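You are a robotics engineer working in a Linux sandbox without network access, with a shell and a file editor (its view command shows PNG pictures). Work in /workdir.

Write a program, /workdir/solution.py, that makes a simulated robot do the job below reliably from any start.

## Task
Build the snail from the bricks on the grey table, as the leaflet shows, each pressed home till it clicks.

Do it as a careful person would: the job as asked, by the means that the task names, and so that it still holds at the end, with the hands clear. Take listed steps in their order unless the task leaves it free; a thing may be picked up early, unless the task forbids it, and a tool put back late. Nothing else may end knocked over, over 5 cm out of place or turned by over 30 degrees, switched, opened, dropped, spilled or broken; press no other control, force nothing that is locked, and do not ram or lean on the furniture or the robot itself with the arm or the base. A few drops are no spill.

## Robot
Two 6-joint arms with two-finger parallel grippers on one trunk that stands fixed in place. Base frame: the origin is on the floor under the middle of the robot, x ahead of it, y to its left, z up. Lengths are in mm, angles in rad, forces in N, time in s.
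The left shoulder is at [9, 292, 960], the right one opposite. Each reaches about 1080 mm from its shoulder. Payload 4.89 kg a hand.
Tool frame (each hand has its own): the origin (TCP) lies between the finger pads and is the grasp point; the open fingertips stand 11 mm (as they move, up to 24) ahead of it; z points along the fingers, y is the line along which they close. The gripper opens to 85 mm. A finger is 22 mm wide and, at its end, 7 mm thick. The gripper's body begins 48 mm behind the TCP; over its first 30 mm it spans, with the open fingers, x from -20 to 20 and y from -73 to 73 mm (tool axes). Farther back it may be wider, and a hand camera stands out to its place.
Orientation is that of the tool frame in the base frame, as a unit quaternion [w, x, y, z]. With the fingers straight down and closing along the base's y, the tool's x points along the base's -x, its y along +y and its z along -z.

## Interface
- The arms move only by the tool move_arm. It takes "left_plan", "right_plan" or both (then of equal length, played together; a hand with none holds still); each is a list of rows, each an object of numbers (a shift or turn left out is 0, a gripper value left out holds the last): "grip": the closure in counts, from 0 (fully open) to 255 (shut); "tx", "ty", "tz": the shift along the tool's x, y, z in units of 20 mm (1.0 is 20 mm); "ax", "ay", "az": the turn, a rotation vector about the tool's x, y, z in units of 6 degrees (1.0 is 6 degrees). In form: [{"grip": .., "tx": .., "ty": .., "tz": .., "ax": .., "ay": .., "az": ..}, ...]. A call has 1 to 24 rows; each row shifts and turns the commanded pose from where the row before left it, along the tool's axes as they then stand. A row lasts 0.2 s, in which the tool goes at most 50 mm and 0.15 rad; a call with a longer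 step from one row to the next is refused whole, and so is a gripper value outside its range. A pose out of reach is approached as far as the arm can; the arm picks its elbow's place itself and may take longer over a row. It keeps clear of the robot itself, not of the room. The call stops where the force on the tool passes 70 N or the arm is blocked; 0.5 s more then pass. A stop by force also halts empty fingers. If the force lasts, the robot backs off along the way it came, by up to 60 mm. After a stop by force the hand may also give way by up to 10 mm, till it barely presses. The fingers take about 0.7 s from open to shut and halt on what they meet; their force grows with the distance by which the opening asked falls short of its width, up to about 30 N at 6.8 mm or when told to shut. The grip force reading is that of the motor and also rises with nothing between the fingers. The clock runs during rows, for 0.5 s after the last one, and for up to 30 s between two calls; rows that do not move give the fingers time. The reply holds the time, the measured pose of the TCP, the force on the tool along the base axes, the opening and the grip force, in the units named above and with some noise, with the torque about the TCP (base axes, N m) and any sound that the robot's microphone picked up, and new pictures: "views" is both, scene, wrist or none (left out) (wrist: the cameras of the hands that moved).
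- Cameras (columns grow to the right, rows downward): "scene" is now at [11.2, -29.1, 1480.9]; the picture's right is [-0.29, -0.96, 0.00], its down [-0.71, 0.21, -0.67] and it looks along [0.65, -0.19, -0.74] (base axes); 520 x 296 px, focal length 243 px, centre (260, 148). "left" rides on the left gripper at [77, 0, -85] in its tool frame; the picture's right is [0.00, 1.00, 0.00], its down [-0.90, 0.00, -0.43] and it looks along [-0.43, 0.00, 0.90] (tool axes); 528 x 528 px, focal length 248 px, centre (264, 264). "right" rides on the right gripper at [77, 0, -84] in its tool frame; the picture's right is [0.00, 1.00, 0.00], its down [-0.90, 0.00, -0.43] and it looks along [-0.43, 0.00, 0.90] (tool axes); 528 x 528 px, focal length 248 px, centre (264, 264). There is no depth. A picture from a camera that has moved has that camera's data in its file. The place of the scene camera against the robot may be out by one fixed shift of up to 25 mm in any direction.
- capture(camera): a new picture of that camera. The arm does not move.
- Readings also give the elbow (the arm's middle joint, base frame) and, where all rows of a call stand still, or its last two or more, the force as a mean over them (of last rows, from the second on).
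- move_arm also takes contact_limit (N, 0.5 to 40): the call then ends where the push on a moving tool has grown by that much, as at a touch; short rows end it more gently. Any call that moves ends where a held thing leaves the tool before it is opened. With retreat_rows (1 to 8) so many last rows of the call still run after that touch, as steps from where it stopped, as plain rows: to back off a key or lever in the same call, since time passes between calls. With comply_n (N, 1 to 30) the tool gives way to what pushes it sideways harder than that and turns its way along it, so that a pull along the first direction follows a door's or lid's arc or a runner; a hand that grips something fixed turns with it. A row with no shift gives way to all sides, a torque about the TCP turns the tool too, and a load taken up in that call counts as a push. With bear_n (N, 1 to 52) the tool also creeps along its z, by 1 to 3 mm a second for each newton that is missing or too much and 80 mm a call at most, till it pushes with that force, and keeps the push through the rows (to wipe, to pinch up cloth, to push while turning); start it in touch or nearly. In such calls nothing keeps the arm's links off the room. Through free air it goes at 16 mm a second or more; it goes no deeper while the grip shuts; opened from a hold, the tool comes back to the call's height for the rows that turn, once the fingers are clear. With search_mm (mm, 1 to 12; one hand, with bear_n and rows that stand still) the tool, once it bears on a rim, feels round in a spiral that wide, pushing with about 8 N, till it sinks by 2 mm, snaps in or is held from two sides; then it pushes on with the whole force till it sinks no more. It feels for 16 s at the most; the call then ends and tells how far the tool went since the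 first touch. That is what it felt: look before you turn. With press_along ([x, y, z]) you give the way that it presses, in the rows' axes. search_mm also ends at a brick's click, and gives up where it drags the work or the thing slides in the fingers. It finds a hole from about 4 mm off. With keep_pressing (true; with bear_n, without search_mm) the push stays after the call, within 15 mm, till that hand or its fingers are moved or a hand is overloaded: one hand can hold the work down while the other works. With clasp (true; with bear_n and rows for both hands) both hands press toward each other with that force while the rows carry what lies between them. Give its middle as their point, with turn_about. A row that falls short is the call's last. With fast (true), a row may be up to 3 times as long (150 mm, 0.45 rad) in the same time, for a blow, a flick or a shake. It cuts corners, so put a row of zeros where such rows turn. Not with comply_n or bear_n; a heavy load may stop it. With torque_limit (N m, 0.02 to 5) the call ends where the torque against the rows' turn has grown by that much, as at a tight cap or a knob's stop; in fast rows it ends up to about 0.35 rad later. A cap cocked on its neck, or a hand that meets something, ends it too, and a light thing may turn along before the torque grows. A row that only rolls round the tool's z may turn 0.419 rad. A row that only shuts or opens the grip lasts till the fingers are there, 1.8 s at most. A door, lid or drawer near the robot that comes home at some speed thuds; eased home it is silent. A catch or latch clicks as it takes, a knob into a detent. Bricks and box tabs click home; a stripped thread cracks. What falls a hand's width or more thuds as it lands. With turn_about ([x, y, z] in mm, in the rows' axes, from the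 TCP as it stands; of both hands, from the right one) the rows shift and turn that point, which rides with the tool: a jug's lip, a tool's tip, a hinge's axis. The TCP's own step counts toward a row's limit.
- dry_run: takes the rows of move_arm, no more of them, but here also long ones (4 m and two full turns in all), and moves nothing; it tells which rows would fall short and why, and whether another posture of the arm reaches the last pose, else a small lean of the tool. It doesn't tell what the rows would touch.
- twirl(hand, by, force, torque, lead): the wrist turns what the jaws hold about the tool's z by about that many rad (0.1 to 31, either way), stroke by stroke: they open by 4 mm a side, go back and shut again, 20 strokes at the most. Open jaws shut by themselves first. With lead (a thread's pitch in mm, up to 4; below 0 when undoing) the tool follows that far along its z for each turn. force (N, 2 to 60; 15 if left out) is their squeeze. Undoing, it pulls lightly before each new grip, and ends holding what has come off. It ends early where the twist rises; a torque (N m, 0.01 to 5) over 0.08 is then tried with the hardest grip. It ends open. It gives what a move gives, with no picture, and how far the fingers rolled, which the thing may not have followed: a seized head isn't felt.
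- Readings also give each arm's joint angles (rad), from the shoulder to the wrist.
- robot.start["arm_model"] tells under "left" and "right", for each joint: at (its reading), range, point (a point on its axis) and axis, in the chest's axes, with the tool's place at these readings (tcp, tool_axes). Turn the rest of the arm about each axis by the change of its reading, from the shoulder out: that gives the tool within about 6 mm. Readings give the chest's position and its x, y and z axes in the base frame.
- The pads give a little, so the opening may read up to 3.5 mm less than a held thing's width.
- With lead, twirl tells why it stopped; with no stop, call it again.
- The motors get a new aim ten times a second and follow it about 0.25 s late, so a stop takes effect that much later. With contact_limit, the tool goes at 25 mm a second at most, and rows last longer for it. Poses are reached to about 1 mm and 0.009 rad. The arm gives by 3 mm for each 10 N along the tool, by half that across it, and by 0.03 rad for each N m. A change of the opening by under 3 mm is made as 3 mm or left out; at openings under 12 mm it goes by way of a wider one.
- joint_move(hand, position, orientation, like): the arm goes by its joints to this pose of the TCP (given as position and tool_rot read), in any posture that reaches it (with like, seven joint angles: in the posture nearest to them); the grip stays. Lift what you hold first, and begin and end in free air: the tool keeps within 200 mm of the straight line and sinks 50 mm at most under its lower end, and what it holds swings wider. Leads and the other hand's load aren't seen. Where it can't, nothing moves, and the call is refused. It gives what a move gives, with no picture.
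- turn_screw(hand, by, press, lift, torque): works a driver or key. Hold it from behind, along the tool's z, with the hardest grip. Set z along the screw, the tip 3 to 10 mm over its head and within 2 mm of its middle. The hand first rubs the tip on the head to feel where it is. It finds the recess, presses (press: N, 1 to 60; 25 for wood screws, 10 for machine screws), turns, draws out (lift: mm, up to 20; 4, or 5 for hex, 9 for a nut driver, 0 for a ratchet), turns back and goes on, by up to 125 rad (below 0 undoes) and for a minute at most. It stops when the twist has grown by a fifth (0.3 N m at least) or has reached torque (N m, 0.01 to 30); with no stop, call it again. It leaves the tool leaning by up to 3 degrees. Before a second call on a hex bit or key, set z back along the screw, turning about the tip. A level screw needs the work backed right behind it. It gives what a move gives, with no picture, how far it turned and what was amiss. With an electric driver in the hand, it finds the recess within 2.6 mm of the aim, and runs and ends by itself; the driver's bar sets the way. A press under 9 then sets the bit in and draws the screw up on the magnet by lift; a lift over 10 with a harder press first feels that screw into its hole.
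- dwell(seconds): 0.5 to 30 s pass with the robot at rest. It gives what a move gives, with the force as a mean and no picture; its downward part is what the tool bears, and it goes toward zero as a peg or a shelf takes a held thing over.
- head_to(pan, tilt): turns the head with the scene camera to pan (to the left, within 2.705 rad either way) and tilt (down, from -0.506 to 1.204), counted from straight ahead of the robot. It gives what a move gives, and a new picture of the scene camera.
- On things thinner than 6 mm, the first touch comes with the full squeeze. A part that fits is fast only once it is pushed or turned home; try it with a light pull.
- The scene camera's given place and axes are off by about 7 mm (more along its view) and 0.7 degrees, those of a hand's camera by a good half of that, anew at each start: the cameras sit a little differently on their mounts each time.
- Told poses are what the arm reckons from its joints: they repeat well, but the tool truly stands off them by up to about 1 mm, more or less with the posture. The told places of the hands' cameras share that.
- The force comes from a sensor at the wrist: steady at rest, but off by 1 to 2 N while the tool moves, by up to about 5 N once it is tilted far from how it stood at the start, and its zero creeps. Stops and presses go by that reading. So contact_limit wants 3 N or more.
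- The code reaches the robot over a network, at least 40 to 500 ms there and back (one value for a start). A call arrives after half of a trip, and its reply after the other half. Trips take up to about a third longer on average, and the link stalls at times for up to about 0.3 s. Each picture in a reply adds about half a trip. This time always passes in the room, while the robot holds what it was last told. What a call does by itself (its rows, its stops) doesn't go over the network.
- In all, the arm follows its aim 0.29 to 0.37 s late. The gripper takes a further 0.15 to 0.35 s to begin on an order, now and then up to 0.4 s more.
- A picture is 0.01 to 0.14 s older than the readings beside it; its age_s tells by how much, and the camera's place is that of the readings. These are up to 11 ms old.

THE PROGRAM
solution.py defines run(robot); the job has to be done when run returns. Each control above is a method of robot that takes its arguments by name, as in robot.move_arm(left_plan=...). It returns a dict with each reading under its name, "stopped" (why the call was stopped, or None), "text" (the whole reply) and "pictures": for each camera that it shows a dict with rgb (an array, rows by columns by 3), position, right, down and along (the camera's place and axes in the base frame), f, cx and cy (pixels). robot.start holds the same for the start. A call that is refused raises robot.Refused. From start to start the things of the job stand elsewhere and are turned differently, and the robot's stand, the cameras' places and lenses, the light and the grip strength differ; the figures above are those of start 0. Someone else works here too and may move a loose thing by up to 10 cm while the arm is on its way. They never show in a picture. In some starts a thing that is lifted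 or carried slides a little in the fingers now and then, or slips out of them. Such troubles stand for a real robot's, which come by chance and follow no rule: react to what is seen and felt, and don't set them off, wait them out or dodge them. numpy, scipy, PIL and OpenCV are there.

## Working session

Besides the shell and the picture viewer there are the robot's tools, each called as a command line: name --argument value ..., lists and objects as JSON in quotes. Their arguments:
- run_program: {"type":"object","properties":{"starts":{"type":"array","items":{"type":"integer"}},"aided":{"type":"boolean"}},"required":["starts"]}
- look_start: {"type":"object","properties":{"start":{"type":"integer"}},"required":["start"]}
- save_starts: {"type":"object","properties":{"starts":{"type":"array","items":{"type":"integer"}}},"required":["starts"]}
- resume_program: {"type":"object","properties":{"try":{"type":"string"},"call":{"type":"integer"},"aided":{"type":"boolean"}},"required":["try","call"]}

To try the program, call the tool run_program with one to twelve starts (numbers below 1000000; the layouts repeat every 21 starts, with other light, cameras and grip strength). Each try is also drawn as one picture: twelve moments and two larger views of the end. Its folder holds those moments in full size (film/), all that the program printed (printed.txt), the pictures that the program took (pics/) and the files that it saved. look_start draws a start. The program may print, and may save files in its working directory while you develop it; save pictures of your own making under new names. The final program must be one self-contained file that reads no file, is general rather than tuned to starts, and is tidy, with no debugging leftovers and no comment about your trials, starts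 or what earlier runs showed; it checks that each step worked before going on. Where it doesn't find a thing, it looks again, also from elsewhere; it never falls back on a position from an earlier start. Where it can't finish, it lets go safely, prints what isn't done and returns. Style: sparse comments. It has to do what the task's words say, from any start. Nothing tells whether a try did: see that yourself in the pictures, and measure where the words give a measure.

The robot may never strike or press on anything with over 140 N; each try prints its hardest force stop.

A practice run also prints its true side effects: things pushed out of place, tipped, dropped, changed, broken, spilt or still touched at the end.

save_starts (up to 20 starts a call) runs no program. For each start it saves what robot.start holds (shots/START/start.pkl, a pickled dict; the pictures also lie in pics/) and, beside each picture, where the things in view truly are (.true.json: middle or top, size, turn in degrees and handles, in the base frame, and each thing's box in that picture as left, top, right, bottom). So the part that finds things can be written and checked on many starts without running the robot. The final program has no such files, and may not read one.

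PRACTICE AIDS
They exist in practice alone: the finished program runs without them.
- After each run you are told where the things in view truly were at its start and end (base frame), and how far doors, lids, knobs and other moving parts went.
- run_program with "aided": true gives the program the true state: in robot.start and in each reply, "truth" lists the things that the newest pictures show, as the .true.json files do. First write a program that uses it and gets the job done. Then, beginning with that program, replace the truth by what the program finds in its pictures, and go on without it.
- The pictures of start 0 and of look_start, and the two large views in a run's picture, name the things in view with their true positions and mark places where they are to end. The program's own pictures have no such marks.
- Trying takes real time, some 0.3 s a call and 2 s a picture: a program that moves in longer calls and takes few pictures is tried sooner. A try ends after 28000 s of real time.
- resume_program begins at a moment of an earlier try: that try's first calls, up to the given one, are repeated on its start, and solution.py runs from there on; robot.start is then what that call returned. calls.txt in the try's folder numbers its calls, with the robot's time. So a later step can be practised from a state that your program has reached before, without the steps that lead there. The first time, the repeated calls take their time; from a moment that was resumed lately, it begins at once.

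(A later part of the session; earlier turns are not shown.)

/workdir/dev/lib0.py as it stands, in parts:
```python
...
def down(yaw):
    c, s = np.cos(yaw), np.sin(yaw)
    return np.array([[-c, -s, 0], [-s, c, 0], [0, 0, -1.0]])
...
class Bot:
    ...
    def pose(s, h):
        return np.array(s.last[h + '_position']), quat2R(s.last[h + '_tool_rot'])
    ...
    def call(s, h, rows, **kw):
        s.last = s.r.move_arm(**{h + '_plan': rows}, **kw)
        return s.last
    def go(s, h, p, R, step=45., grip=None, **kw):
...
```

View /workdir/pics/leaf0.png

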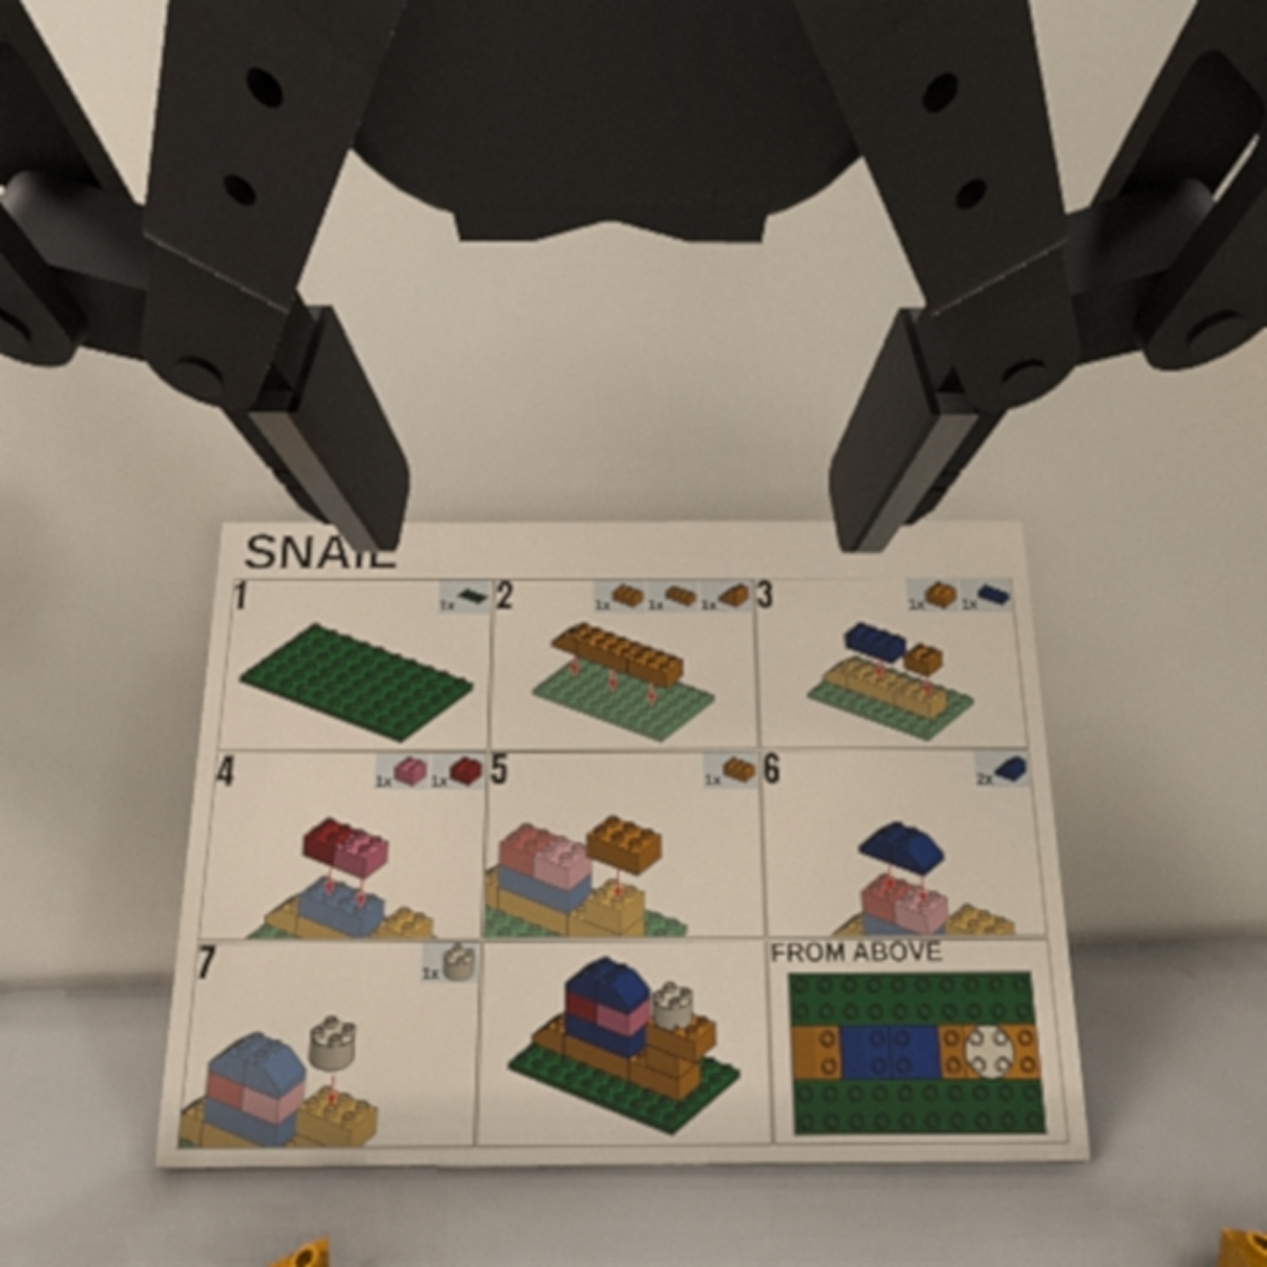

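View /workdir/pics/leaf2.png

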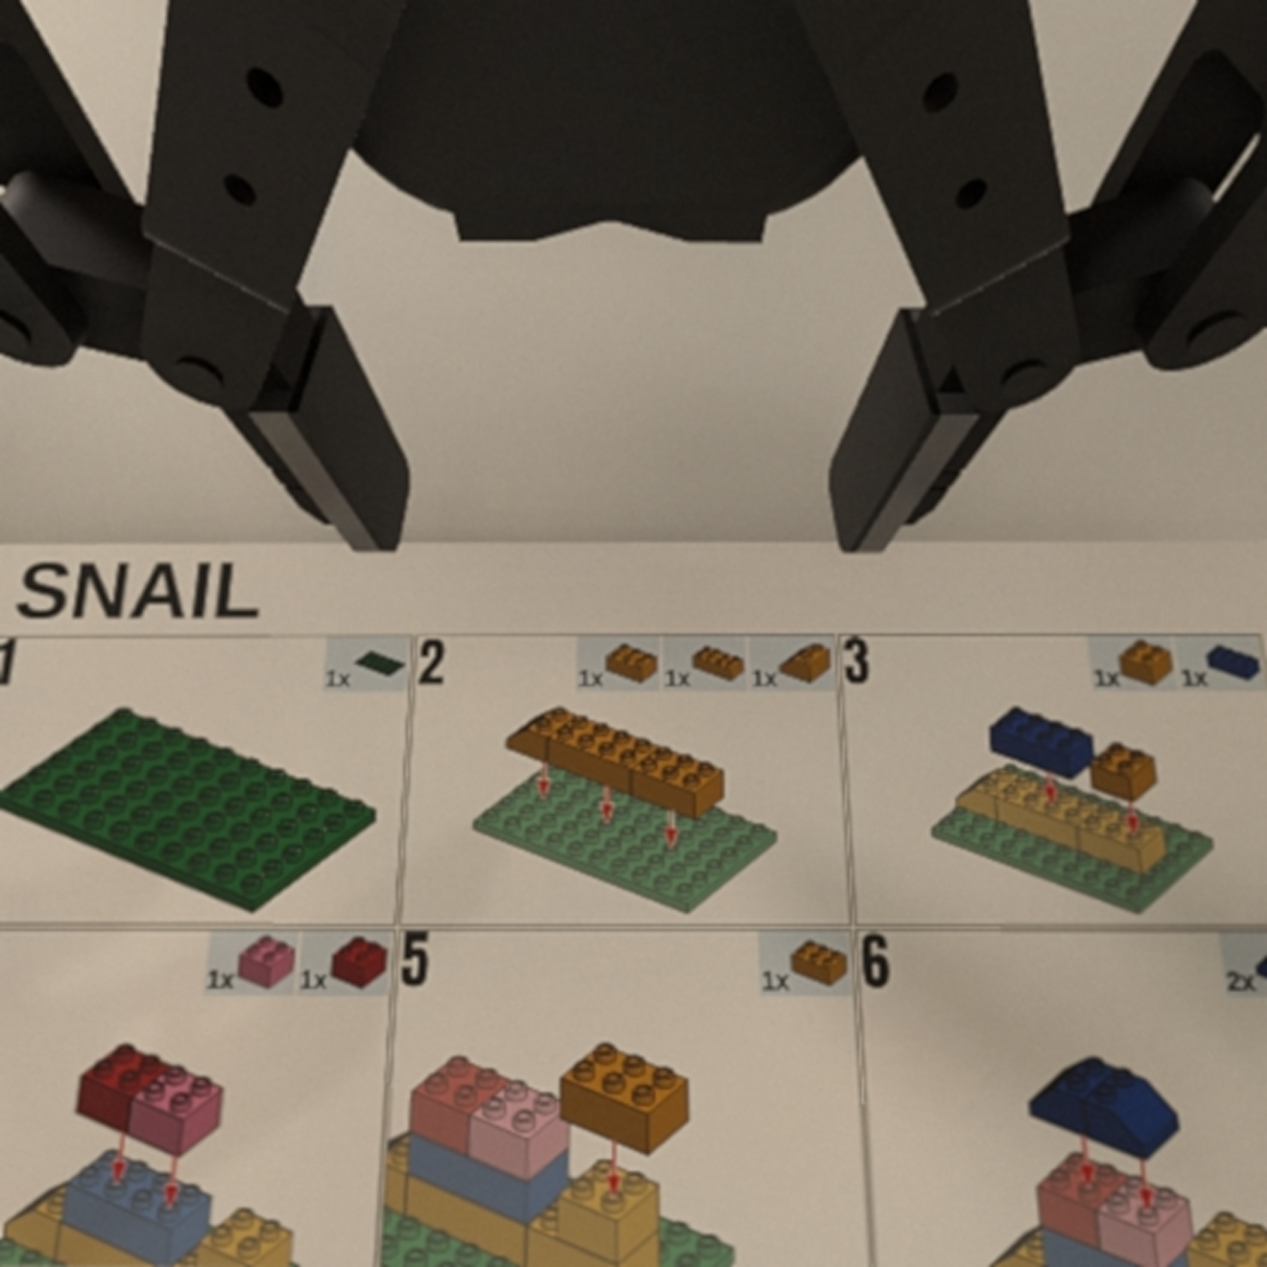

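View /workdir/pics/leaf5.png

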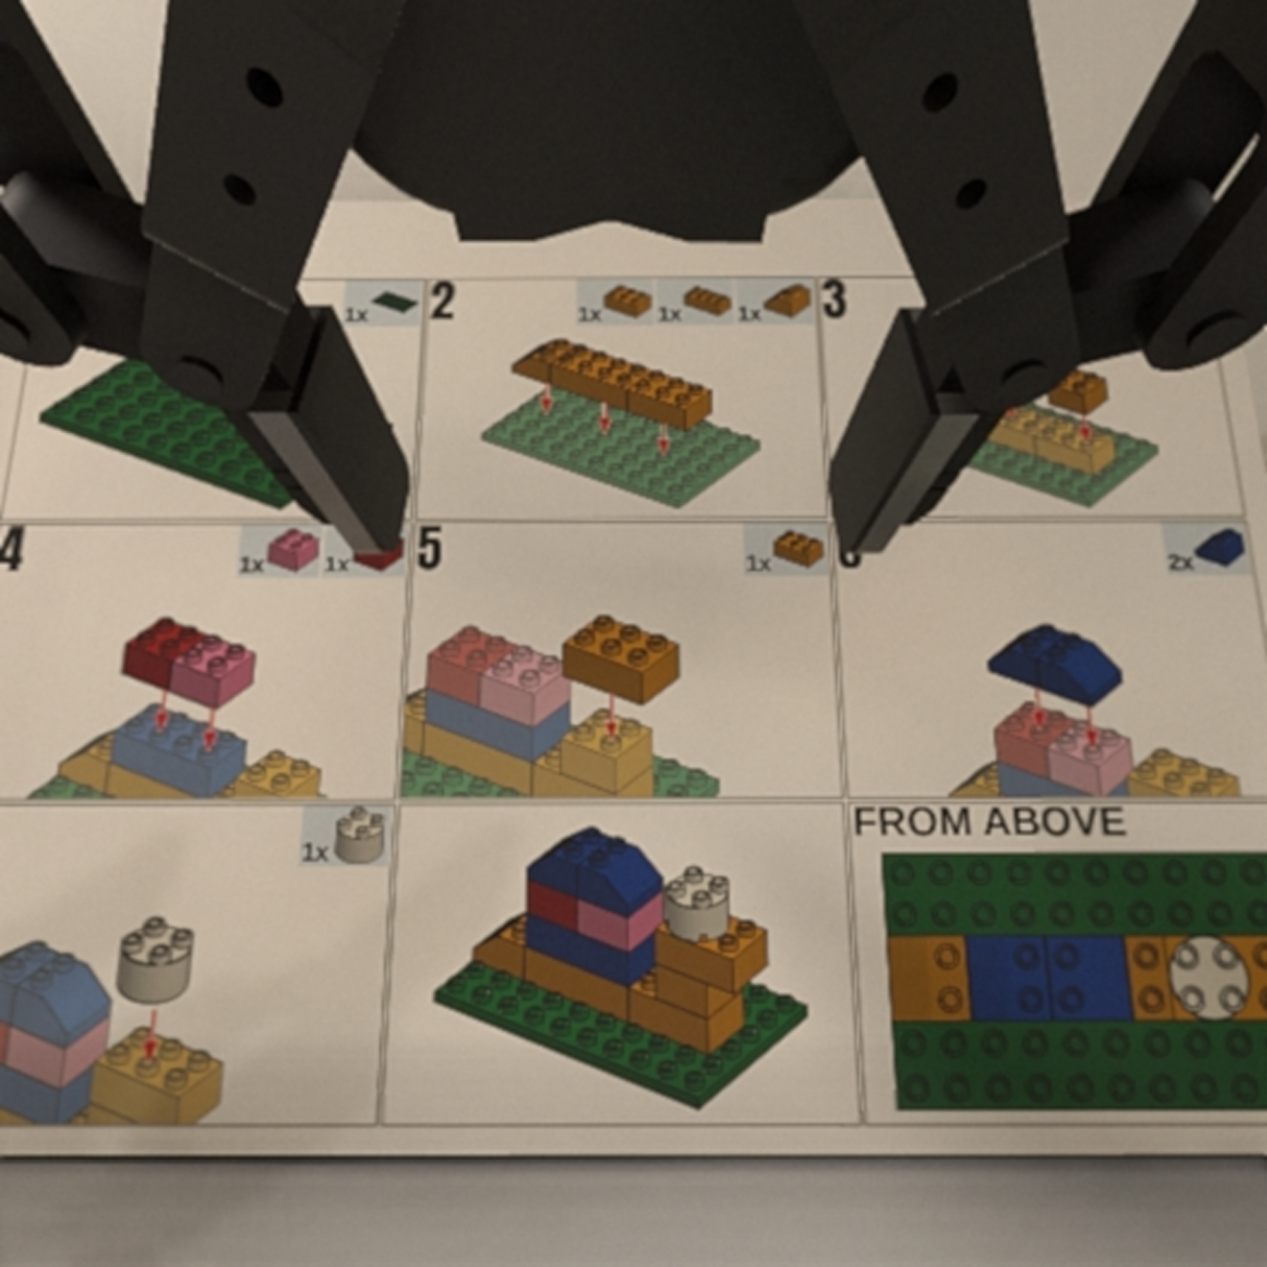

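```bash
cd /workdir; cat > dev/truth.py <<'EOF'
import json, pickle, numpy as np
def things(s):
    T={}
    for c in ['scene','left','right']:
        d=json.load(open(f'/workdir/shots/{s}/pics/000_{c}.true.json'))
        for t in d['things']:
            T[t['name']+str(t['centre'])]=t
    return list(T.values())
def start(s): return pickle.load(open(f'/workdir/shots/{s}/start.pkl','rb'))
def short(n): return n.replace('two-by-two','22').replace('two-by-three','23').replace('two-by-four','24').replace(' brick','').replace('yellow ','Y').replace('blue ','B').replace('red ','R').replace('pink ','P').replace(' sloped','s').replace('white round','W').replace('green base plate','PL').replace('snail leaflet','LF')
EOF
python3 - <<'EOF'
import sys; sys.path.insert(0,'/workdir/dev')
from truth import *
import cv2
W=np.full((5*330,4*400,3),255,np.uint8)
col={'Y':(0,170,230),'B':(200,60,0),'R':(0,0,220),'P':(200,150,255),'W':(150,150,150),'L':(0,0,0)}
for s in range(20):
    T=things(s); b=np.array([60,-420 if s!=15 else 420])
    print(s,' '.join(f"{short(t['name'])}:{np.hypot(*(np.array(t['centre'][:2])-b)):.0f}" for t in sorted(T,key=lambda t:-np.hypot(*(np.array(t['centre'][:2])-b)))))
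    im=np.full((330,400,3),255,np.uint8)
    def px(p): return (int(200-(p[1]+(300 if s!=15 else -300))*0.35),int(330-(p[0]-300)*0.35))
    for r in (926,): cv2.circle(im,px(b),int(r*.35),(200,200,200),1)
    for t in T:
        c=np.array(t['centre'][:2]);a=np.radians(t['yaw']);u=np.array([np.cos(a),np.sin(a)]);v=np.array([-u[1],u[0]]);L,Wd=t['size'][:2]
        P=[px(c+i*u*L/2+j*v*Wd/2) for i,j in((1,1),(1,-1),(-1,-1),(-1,1))]
        n=short(t['name'])
        cv2.fillPoly(im,[np.array(P)],(0,140,0) if n=='PL' else col[n[0]])
    cv2.putText(im,str(s),(5,20),0,0.6,(0,0,0),1); cv2.rectangle(im,(0,0),(399,329),(0,0,0))
    W[s//4*330:s//4*330+330,s%4*400:s%4*400+400]=im
cv2.imwrite('/workdir/pics/layouts.png',W)
for s in (0,5,15): print(start(s)['arm_model'])
EOF
```

```text
0 R22:911 Y24:886 B24:838 B22s:759 PL:729 P22:694 Y23:677 B22s:615 W:580 Y22s:577 Y23:534 Y22:491
1 B24:1067 Y24:965 R22:736 P22:703 PL:699 B22s:653 Y23:627 W:605 Y23:593 Y22:576 Y22s:569 B22s:503
2 B24:976 Y24:891 LF:873 R22:860 PL:725 Y23:709 P22:666 Y23:661 B22s:614 B22s:608 Y22s:606 W:554 Y22:511
3 Y24:1041 R22:854 B22s:765 B24:764 PL:733 Y22:723 Y22s:699 P22:631 Y23:616 W:607 Y23:568 B22s:509
4 B24:779 PL:770 R22:756 B22s:752 Y22:688 Y23:649 Y24:645 Y23:619 B22s:547 Y22s:546 P22:538 W:533
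5 B24:913 Y24:905 R22:789 PL:758 Y22:726 W:683 P22:669 B22s:651 Y23:620 B22s:598 Y22s:579 Y23:512
6 Y24:903 Y23:820 B24:816 Y23:813 R22:772 PL:715 B22s:674 P22:657 B22s:608 W:597 Y22:556 Y22s:508
7 B24:949 R22:907 LF:905 Y24:821 PL:747 Y23:737 Y22:665 W:661 Y23:653 B22s:587 Y22s:579 P22:574 B22s:485
8 Y24:1001 LF:935 R22:901 B24:837 PL:812 Y22:767 P22:764 Y23:689 B22s:689 W:668 B22s:661 Y22s:613 Y23:573
9 B24:1034 Y24:899 R22:812 B22s:720 PL:699 W:651 Y22:615 Y23:614 P22:560 Y23:541 Y22s:527 B22s:506
10 Y24:1015 R22:930 LF:908 Y22s:817 B24:788 P22:752 B22s:716 PL:687 Y23:650 Y22:650 Y23:555 W:512 B22s:504
11 B24:917 LF:894 Y24:837 R22:779 PL:771 B22s:735 Y22:662 W:628 P22:569 Y22s:548 Y23:542 Y23:504 B22s:462
12 B24:1046 R22:961 LF:896 PL:892 Y24:768 Y22:768 B22s:754 Y23:664 W:663 P22:650 Y22s:640 Y23:571 B22s:559
13 B24:1015 R22:883 Y24:878 B22s:799 Y22s:763 B22s:740 PL:694 Y23:660 P22:608 W:578 Y22:573 Y23:545
14 B24:1042 PL:897 Y23:820 Y24:764 Y23:722 Y22s:680 R22:680 B22s:649 Y22:600 B22s:579 P22:523 W:511
15 Y22:1066 Y23:953 LF:928 B22s:888 P22:876 B22s:831 Y23:799 PL:771 Y22s:711 W:646 Y24:614 R22:593 B24:589
16 LF:893 Y24:885 B24:863 Y22s:766 PL:683 Y23:679 W:647 P22:631 Y22:618 B22s:586 B22s:543 Y23:538
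17 R22:1027 B24:909 Y24:878 Y23:805 PL:731 Y23:731 B22s:670 P22:653 Y22:652 B22s:612 W:601 Y22s:590
18 B24:968 R22:879 Y23:841 PL:745 W:710 Y22s:633 Y23:623 Y24:608 Y22:606 B22s:563 P22:539 B22s:493
19 B24:991 Y24:920 Y23:794 PL:781 Y22s:718 R22:694 B22s:645 Y22:625 W:613 B22s:574 P22:572 Y23:565
{'left': {'at': [0.38327, 0.23283, 0.0, 1.45892, 1.69367, 1.57289, 0.38188], 'range': [[-2.96706, 2.96706], [-1.65806, 1.95477], [0.0, 0.0], [0.03491, 2.86234], [-1.15192, 4.76475], [-2.96706, 2.96706], [-3.05433, 3.05433]], 'point': [[60.0, 420.0, 0.0], [8.4, 292.0, 0.0], [8.4, 292.0, 0.0], [148.3, 376.8, 413.5], [509.2, 231.3, 366.2], [461.7, 113.5, 366.2], [554.7, 76.2, 266.4]], 'axis': [[0.0, 0.0, -1.0], [0.374, 0.9274, 0.0], [0.0, 0.0, 0.0], [0.374, 0.9274, 0.0], [-0.374, -0.9274, 0.0], [0.9274, -0.374, 0.002], [-0.0026, -0.0012, 1.0]], 'slides': [False, False, False, False, False, False, False], 'tcp': [555.1, 76.4, 124.4], 'tool_axes': [[-1.0, 0.0014, -0.0026], [0.0014, 1.0, 0.0012], [0.0026, 0.0012, -1.0]]}, 'right': {'at': [-0.26983, 0.02915, 0.0, 1.73538, 1.76523, 1.57062, -0.26965], 'range': [[-2.96706, 2.96706], [-1.65806, 1.95477], [0.0, 0.0], [0.03491, 2.86234], [-1.15192, 4.76475], [-2.96706, 2.96706], [-3.05433, 3.05433]], 'point': [[60.0, -420.0, 0.0], [96.8, -287.0, 0.0], [96.8, -287.0, 0.0], [73.8, -416.6, 424.8], [444.6, -519.1, 349.3], [478.4, -396.7, 349.3], [574.9, -423.3, 249.4]], 'axis': [[0.0, 0.0, 1.0], [0.2665, 0.9638, 0.0], [0.0, 0.0, 0.0], [0.2665, 0.9638, 0.0], [-0.2665, -0.9638, 0.0], [-0.9638, 0.2665, -0.0007], [0.0007, -0.0001, -1.0]], 'slides': [False, False, False, False, False, False, False], 'tcp': [575.0, -423.4, 107.3], 'tool_axes': [[-1.0, 0.0001, -0.0007], [0.0001, 1.0, -0.0001], [0.0007, -0.0001, -1.0]]}}
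{'left': {'at': [0.64664, 0.33475, 0.0, 1.51966, 1.85546, 1.56992, 0.64699], 'range': [[-2.96706, 2.96706], [-1.65806, 1.95477], [0.0, 0.0], [0.03491, 2.86234], [-1.15192, 4.76475], [-2.96706, 2.96706], [-3.05433, 3.05433]], 'point': [[60.0, 420.0, 0.0], [-23.1, 309.9, 0.0], [-23.1, 309.9, 0.0], [167.2, 330.3, 401.4], [467.6, 103.5, 291.7], [391.1, 2.2, 291.7], [470.9, -58.2, 191.8]], 'axis': [[0.0, 0.0, -1.0], [0.6025, 0.7981, 0.0], [0.0, 0.0, 0.0], [0.6025, 0.7981, 0.0], [-0.6025, -0.7981, 0.0], [0.7981, -0.6025, 0.0009], [-0.0003, 0.0012, 1.0]], 'slides': [False, False, False, False, False, False, False], 'tcp': [470.9, -58.4, 49.8], 'tool_axes': [[-1.0, -0.0003, -0.0003], [-0.0003, 1.0, -0.0012], [0.0003, -0.0012, -1.0]]}, 'right': {'at': [-0.48503, -0.34139, 0.0, 2.08794, 1.74673, 1.5708, -0.48555], 'range': [[-2.96706, 2.96706], [-1.65806, 1.95477], [0.0, 0.0], [0.03491, 2.86234], [-1.15192, 4.76475], [-2.96706, 2.96706], [-3.05433, 3.05433]], 'point': [[60.0, -420.0, 0.0], [124.3, -297.9, 0.0], [124.3, -297.9, 0.0], [-62.6, -347.5, 400.5], [278.8, -527.4, 331.9], [338.0, -415.0, 331.9], [426.5, -461.7, 232.0]], 'axis': [[0.0, 0.0, 1.0], [0.4662, 0.8847, 0.0], [0.0, 0.0, 0.0], [0.4662, 0.8847, 0.0], [-0.4662, -0.8847, 0.0], [-0.8847, 0.4662, -0.0003], [0.0002, -0.0002, -1.0]], 'slides': [False, False, False, False, False, False, False], 'tcp': [426.6, -461.7, 89.9], 'tool_axes': [[-1.0, -0.0006, -0.0002], [-0.0006, 1.0, -0.0002], [0.0002, -0.0002, -1.0]]}}
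{'left': {'at': [-0.54768, 0.00384, 0.0, 1.98182, 1.98601, 1.57062, -0.54786], 'range': [[-2.96706, 2.96706], [-1.65806, 1.95477], [0.0, 0.0], [0.03491, 2.86234], [-1.15192, 4.76475], [-2.96706, 2.96706], [-3.05433, 3.05433]], 'point': [[60.0, 420.0, 0.0], [131.9, 302.2, 0.0], [131.9, 302.2, 0.0], [65.0, 414.9, 425.0], [371.3, 601.7, 267.0], [437.4, 493.2, 267.0], [522.8, 545.3, 167.1]], 'axis': [[0.0, 0.0, -1.0], [-0.5207, 0.8537, 0.0], [0.0, 0.0, 0.0], [-0.5207, 0.8537, 0.0], [0.5207, -0.8537, 0.0], [0.8537, 0.5207, 0.0004], [-0.0004, -0.0001, 1.0]], 'slides': [False, False, False, False, False, False, False], 'tcp': [522.9, 545.3, 25.0], 'tool_axes': [[-1.0, 0.0002, -0.0004], [0.0002, 1.0, 0.0001], [0.0004, 0.0001, -1.0]]}, 'right': {'at': [0.5311, 0.40596, 0.0, 1.25384, 1.65998, 1.57062, 0.53128], 'range': [[-2.96706, 2.96706], [-1.65806, 1.95477], [0.0, 0.0], [0.03491, 2.86234], [-1.15192, 4.76475], [-2.96706, 2.96706], [-3.05433, 3.05433]], 'point': [[60.0, -420.0, 0.0], [-9.9, -301.0, 0.0], [-9.9, -301.0, 0.0], [201.2, -329.0, 390.5], [537.8, -131.2, 355.7], [473.5, -21.7, 355.7], [559.8, 29.0, 255.7]], 'axis': [[0.0, 0.0, 1.0], [-0.5065, 0.8623, 0.0], [0.0, 0.0, 0.0], [-0.5065, 0.8623, 0.0], [0.5065, -0.8623, 0.0], [-0.8623, -0.5065, -0.0003], [0.0002, 0.0003, -1.0]], 'slides': [False, False, False, False, False, False, False], 'tcp': [559.8, 29.0, 113.6], 'tool_axes': [[-1.0, 0.0001, -0.0002], [0.0001, 1.0, 0.0003], [0.0002, 0.0003, -1.0]]}}
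```

View /workdir/pics/layouts.png

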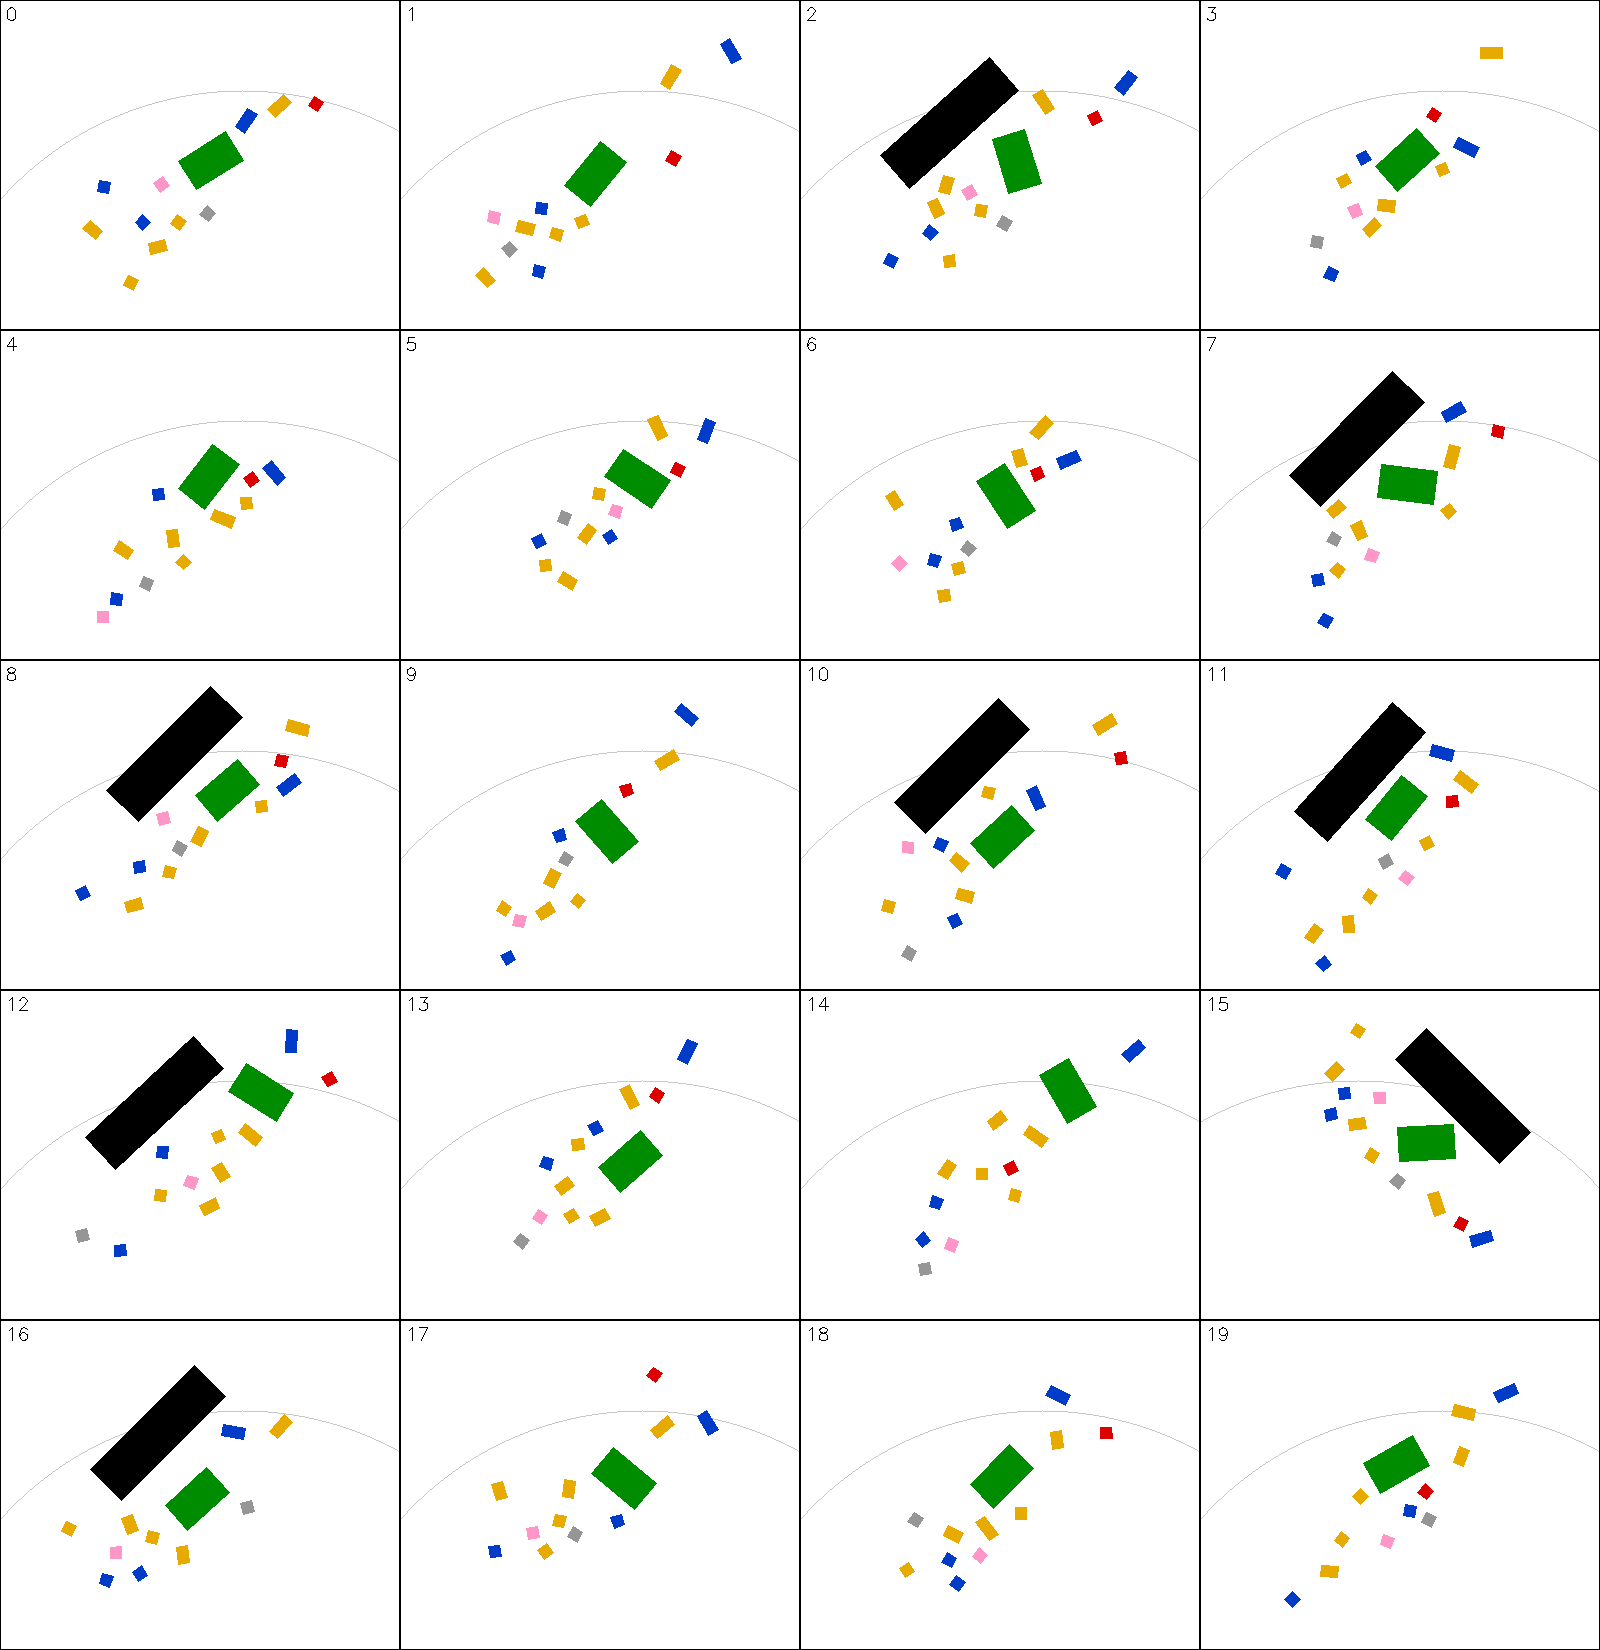

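```bash
cd /workdir; cat > dev/e2.py <<'EOF'
def brief(r, h):
    extra = {k: v for k, v in r.items() if not k.startswith(('left', 'right', 'chest', 'head')) and k not in ('text', 'pictures', 'truth')}
    print('   ', r.get(h + '_position'), r.get(h + '_tool_rot'), 'F', r.get(h + '_wrist_force'), 'M', r.get(h + '_moment'), 'gap', r.get(h + '_finger_gap'), 'gf', r.get(h + '_grasp_force'), extra, {k: v for k, v in r.items() if k.startswith(h) and k[len(h)+1:] not in ('position','tool_rot','wrist_force','moment','finger_gap','grasp_force','joint angles','elbow')})

def run(robot):
    b = Bot(robot); h = 'right'
    T = robot.start['truth']
    def find(n, i=0): return [t for t in T if t['name'] == n][i]
    p, R = b.pose('left')
    b.go('left', [330, 130, 1250], R)
    pl = find('green base plate'); pc = np.array(pl['centre']); py = np.radians(pl['yaw'])
    k = 0
    def shot(name):
        r = b.call(h, [dict(tx=0)], views='wrist')
        pickle.dump(r, open(name + '.pkl', 'wb')); brief(r, h)
    for i, (dx, dy, z, yaw) in enumerate([(0, 0, 950, py), (30, 0, 850, py), (30, 0, 800, py), (30, 0, 830, py + 1.2), (30, 0, 830, py + 2.0), (30, 0, 830, py - 0.8)]):
        R = down(yaw)
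        p = np.array([pc[0], pc[1], z]) - R[:, 0] * dx
        b.go(h, p, R); shot(f'pl{i}')
        if i == 2:
            for j in range(3): b.go(h, p, R)
    b.go(h, [pc[0], pc[1], 860], down(py))
    for n in ['white round brick', 'yellow two-by-two sloped brick', 'blue two-by-two sloped brick', 'yellow two-by-four brick']:
        t = find(n); c = np.array(t['centre']); yaw = np.radians(t['yaw'])
        if 'four' not in n: yaw = (yaw + np.pi / 2) % np.pi - np.pi / 2
        R = down(yaw)
        b.go(h, [c[0], c[1], 830], R); shot('b_' + n.replace(' ', '_'))
    for g in (60, 100, 120, 140, 160, 200, 255, 110):
        r = b.call(h, [dict(grip=g)], views='wrist'); brief(r, h); pickle.dump(r, open(f'grip{g}.pkl', 'wb'))
    b.go(h, [c[0], c[1], 768.5], R); shot('pre')
    r = b.call(h, [dict(grip=255)]); brief(r, h); shot('held0')
    b.go(h, [c[0], c[1], 830], R); shot('held1')
    R = down(py); u = -R[:, 0]
    tp = pc + u * (-16)
    b.go(h, [tp[0], tp[1], 830], R); shot('hover0')
    b.go(h, [tp[0], tp[1], 785], R); shot('hover1')
    b.go(h, [tp[0], tp[1], 785], R)
    r = b.call(h, [dict(tz=0.1)] * 8, contact_limit=5); brief(r, h); shot('touch')
    r = b.call(h, [dict(tz=0)] * 5, bear_n=10); brief(r, h)
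    r = b.call(h, [dict(tz=0)] * 5, bear_n=25); brief(r, h)
    r = b.call(h, [dict(tz=0)] * 5, bear_n=40); brief(r, h); print(r['text']); shot('pressed')
    r = b.call(h, [dict(grip=110)]); brief(r, h)
    p, R = b.pose(h)
    b.go(h, p + [0, 0, 50], R); shot('after')
EOF
cat dev/lib0.py dev/e2.py > solution.py
```

```text
(no output)
```

run_program --starts '[0]' --aided true

```text
start 0: the program ran to its end; ended at 78 s after 53 calls; force stops 0; side effects: none; picture: runs/004_start0/film.png
truly, at the start (base frame, mm): green base plate middle [784.0, -331.0, 745.0], turned -58.0 degrees; yellow two-by-two sloped brick middle [608.0, -239.0, 752.0], turned -128.0 degrees; yellow two-by-four brick middle [940.0, -527.0, 752.0], turned -46.0 degrees; yellow two-by-three brick middle [586.0, 6.0, 752.0], turned 49.0 degrees; blue two-by-four brick middle [898.0, -432.0, 752.0], turned -34.0 degrees; yellow two-by-two brick middle [434.0, -102.0, 752.0], turned 153.0 degrees; red two-by-two brick middle [946.0, -631.0, 752.0], turned -122.0 degrees; pink two-by-two brick middle [715.0, -190.0, 752.0], turned 126.0 degrees; yellow two-by-three brick middle [537.0, -179.0, 752.0], turned 104.0 degrees; blue two-by-two sloped brick middle [708.0, -25.0, 752.0], turned 80.0 degrees; blue two-by-two sloped brick middle [606.0, -137.0, 752.0], turned 135.0 degrees; white round brick middle [632.0, -322.0, 752.0], turned 140.0 degrees
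truly, at the end (base frame, mm): green base plate middle [811.0, -265.0, 745.0], turned -51.0 degrees; yellow two-by-two sloped brick middle [608.0, -239.0, 752.0], turned -128.0 degrees; yellow two-by-four brick middle [776.0, -318.0, 757.0], turned -57.0 degrees; yellow two-by-three brick middle [586.0, 6.0, 752.0], turned 49.0 degrees; blue two-by-four brick middle [898.0, -432.0, 752.0], turned -34.0 degrees; yellow two-by-two brick middle [434.0, -102.0, 752.0], turned 153.0 degrees; pink two-by-two brick middle [715.0, -190.0, 752.0], turned 126.0 degrees; yellow two-by-three brick middle [537.0, -179.0, 752.0], turned 104.0 degrees; blue two-by-two sloped brick middle [708.0, -25.0, 752.0], turned 80.0 degrees; blue two-by-two sloped brick middle [606.0, -137.0, 752.0], turned 135.0 degrees; white round brick middle [632.0, -322.0, 752.0], turned 140.0 degrees; snail leaflet middle [991.0, -269.0, 887.0], turned -44.0 degrees
6 gf 29.6 {'stopped': None, 'time_s': 69.8} {'right_mean force': [-1.36, -0.59, 8.81], "right joints allow a turn about the tool's z of": [2.094, -4.014]}
    [776.7, -317.6, 779.3] [0.006, 0.483, 0.875, 0.0] F [-6.3, -1.7, 24.2] M [0.11, -0.09, -0.01] gap 31.6 gf 29.9 {'stopped': None, 'time_s': 71.5} {'right_mean force': [-5.57, -1.61, 22.06], "right joints allow a turn about the tool's z of": [2.094, -4.014]}
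    [778.0, -317.2, 771.4] [0.008, 0.483, 0.875, 0.002] F [-4.2, -0.8, 28.2] M [0.19, -0.13, 0.04] gap 31.6 gf 29.4 {'stopped': None, 'time_s': 73.2} {'right_mean force': [-6.86, -1.5, 30.15], "right joints allow a turn about the tool's z of": [2.094, -4.014]}
time_s: 73.2
left_position: [329.1, 129.9, 1249.6]
left_tool_rot: [0.002, 0.001, 1.0, 0.0]
left_wrist_force: [-0.1, -0.4, 0.7]
left_mean force: [0.08, -0.23, 0.79]
left_moment: [0.08, 0.0, 0.01]
left_finger_gap: 85.2
left_grasp_force: 0.1
left_joint angles: [0.478, -0.239, 0.0, 1.504, 1.267, 1.573, 0.476]
left_elbow: [-32.9, 460.1, 1372.8]
right_position: [778.0, -317.2, 771.4]
right_tool_rot: [0.008, 0.483, 0.875, 0.002]
right_wrist_force: [-4.2, -0.8, 28.2]
right_mean force: [-6.86, -1.5, 30.15]
right_moment: [0.19, -0.13, 0.04]
right_finger_gap: 31.6
right_grasp_force: 29.4
right_joint angles: [-0.044, 0.798, 0.0, 1.45, 2.262, 1.574, 0.965]
right_elbow: [364.2, -426.2, 1257.1]
right joints allow a turn about the tool's z of: [2.094, -4.014]
chest position: [-0.8, 0.3, 960.2]
chest axes: [[1.0, 0.0, 0.0008], [0.0, 1.0, -0.0003], [-0.0008, 0.0003, 1.0]]
head pan, tilt: [-0.291, 0.831]
    [778.1, -317.2, 771.3] [0.008, 0.483, 0.875, 0.002] F [-3.4, -0.7, 27.4] M [0.19, -0.11, -0.04] gap 31.6 gf 30.0 {'stopped': None, 'time_s': 74.1} {'right_mean force': [-3.74, -0.55, 27.6], "right joints allow a turn about the tool's z of": [2.094, -4.014]}
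    [779.0, -317.3, 771.7] [0.008, 0.483, 0.875, 0.002] F [-0.2, 0.0, 0.7] M [0.0, -0.03, 0.02] gap 48.7 gf 0.1 {'stopped': None, 'time_s': 76.4} {'right_mean force': [-0.06, -0.02, 0.64], "right joints allow a turn about the tool's z of": [2.094, -4.014]}
go right [ 779.  -317.3  821.7] err [ -2.6   0.  -14.7] [-0.0012  0.0144 -0.    ] stop None t 77.5 q [-0.042, 0.747, 0.0, 1.429, 2.176, 1.576, 0.967]
    [776.6, -317.1, 807.4] [0.002, 0.483, 0.875, -0.002] F [0.1, 0.1, -0.2] M [0.0, 0.02, 0.01] gap 48.7 gf 0.1 {'stopped': None, 'time_s': 78.4} {'right_mean force': [0.09, 0.07, -0.1], "right joints allow a turn about the tool's z of": [2.094, -4.014]}
```

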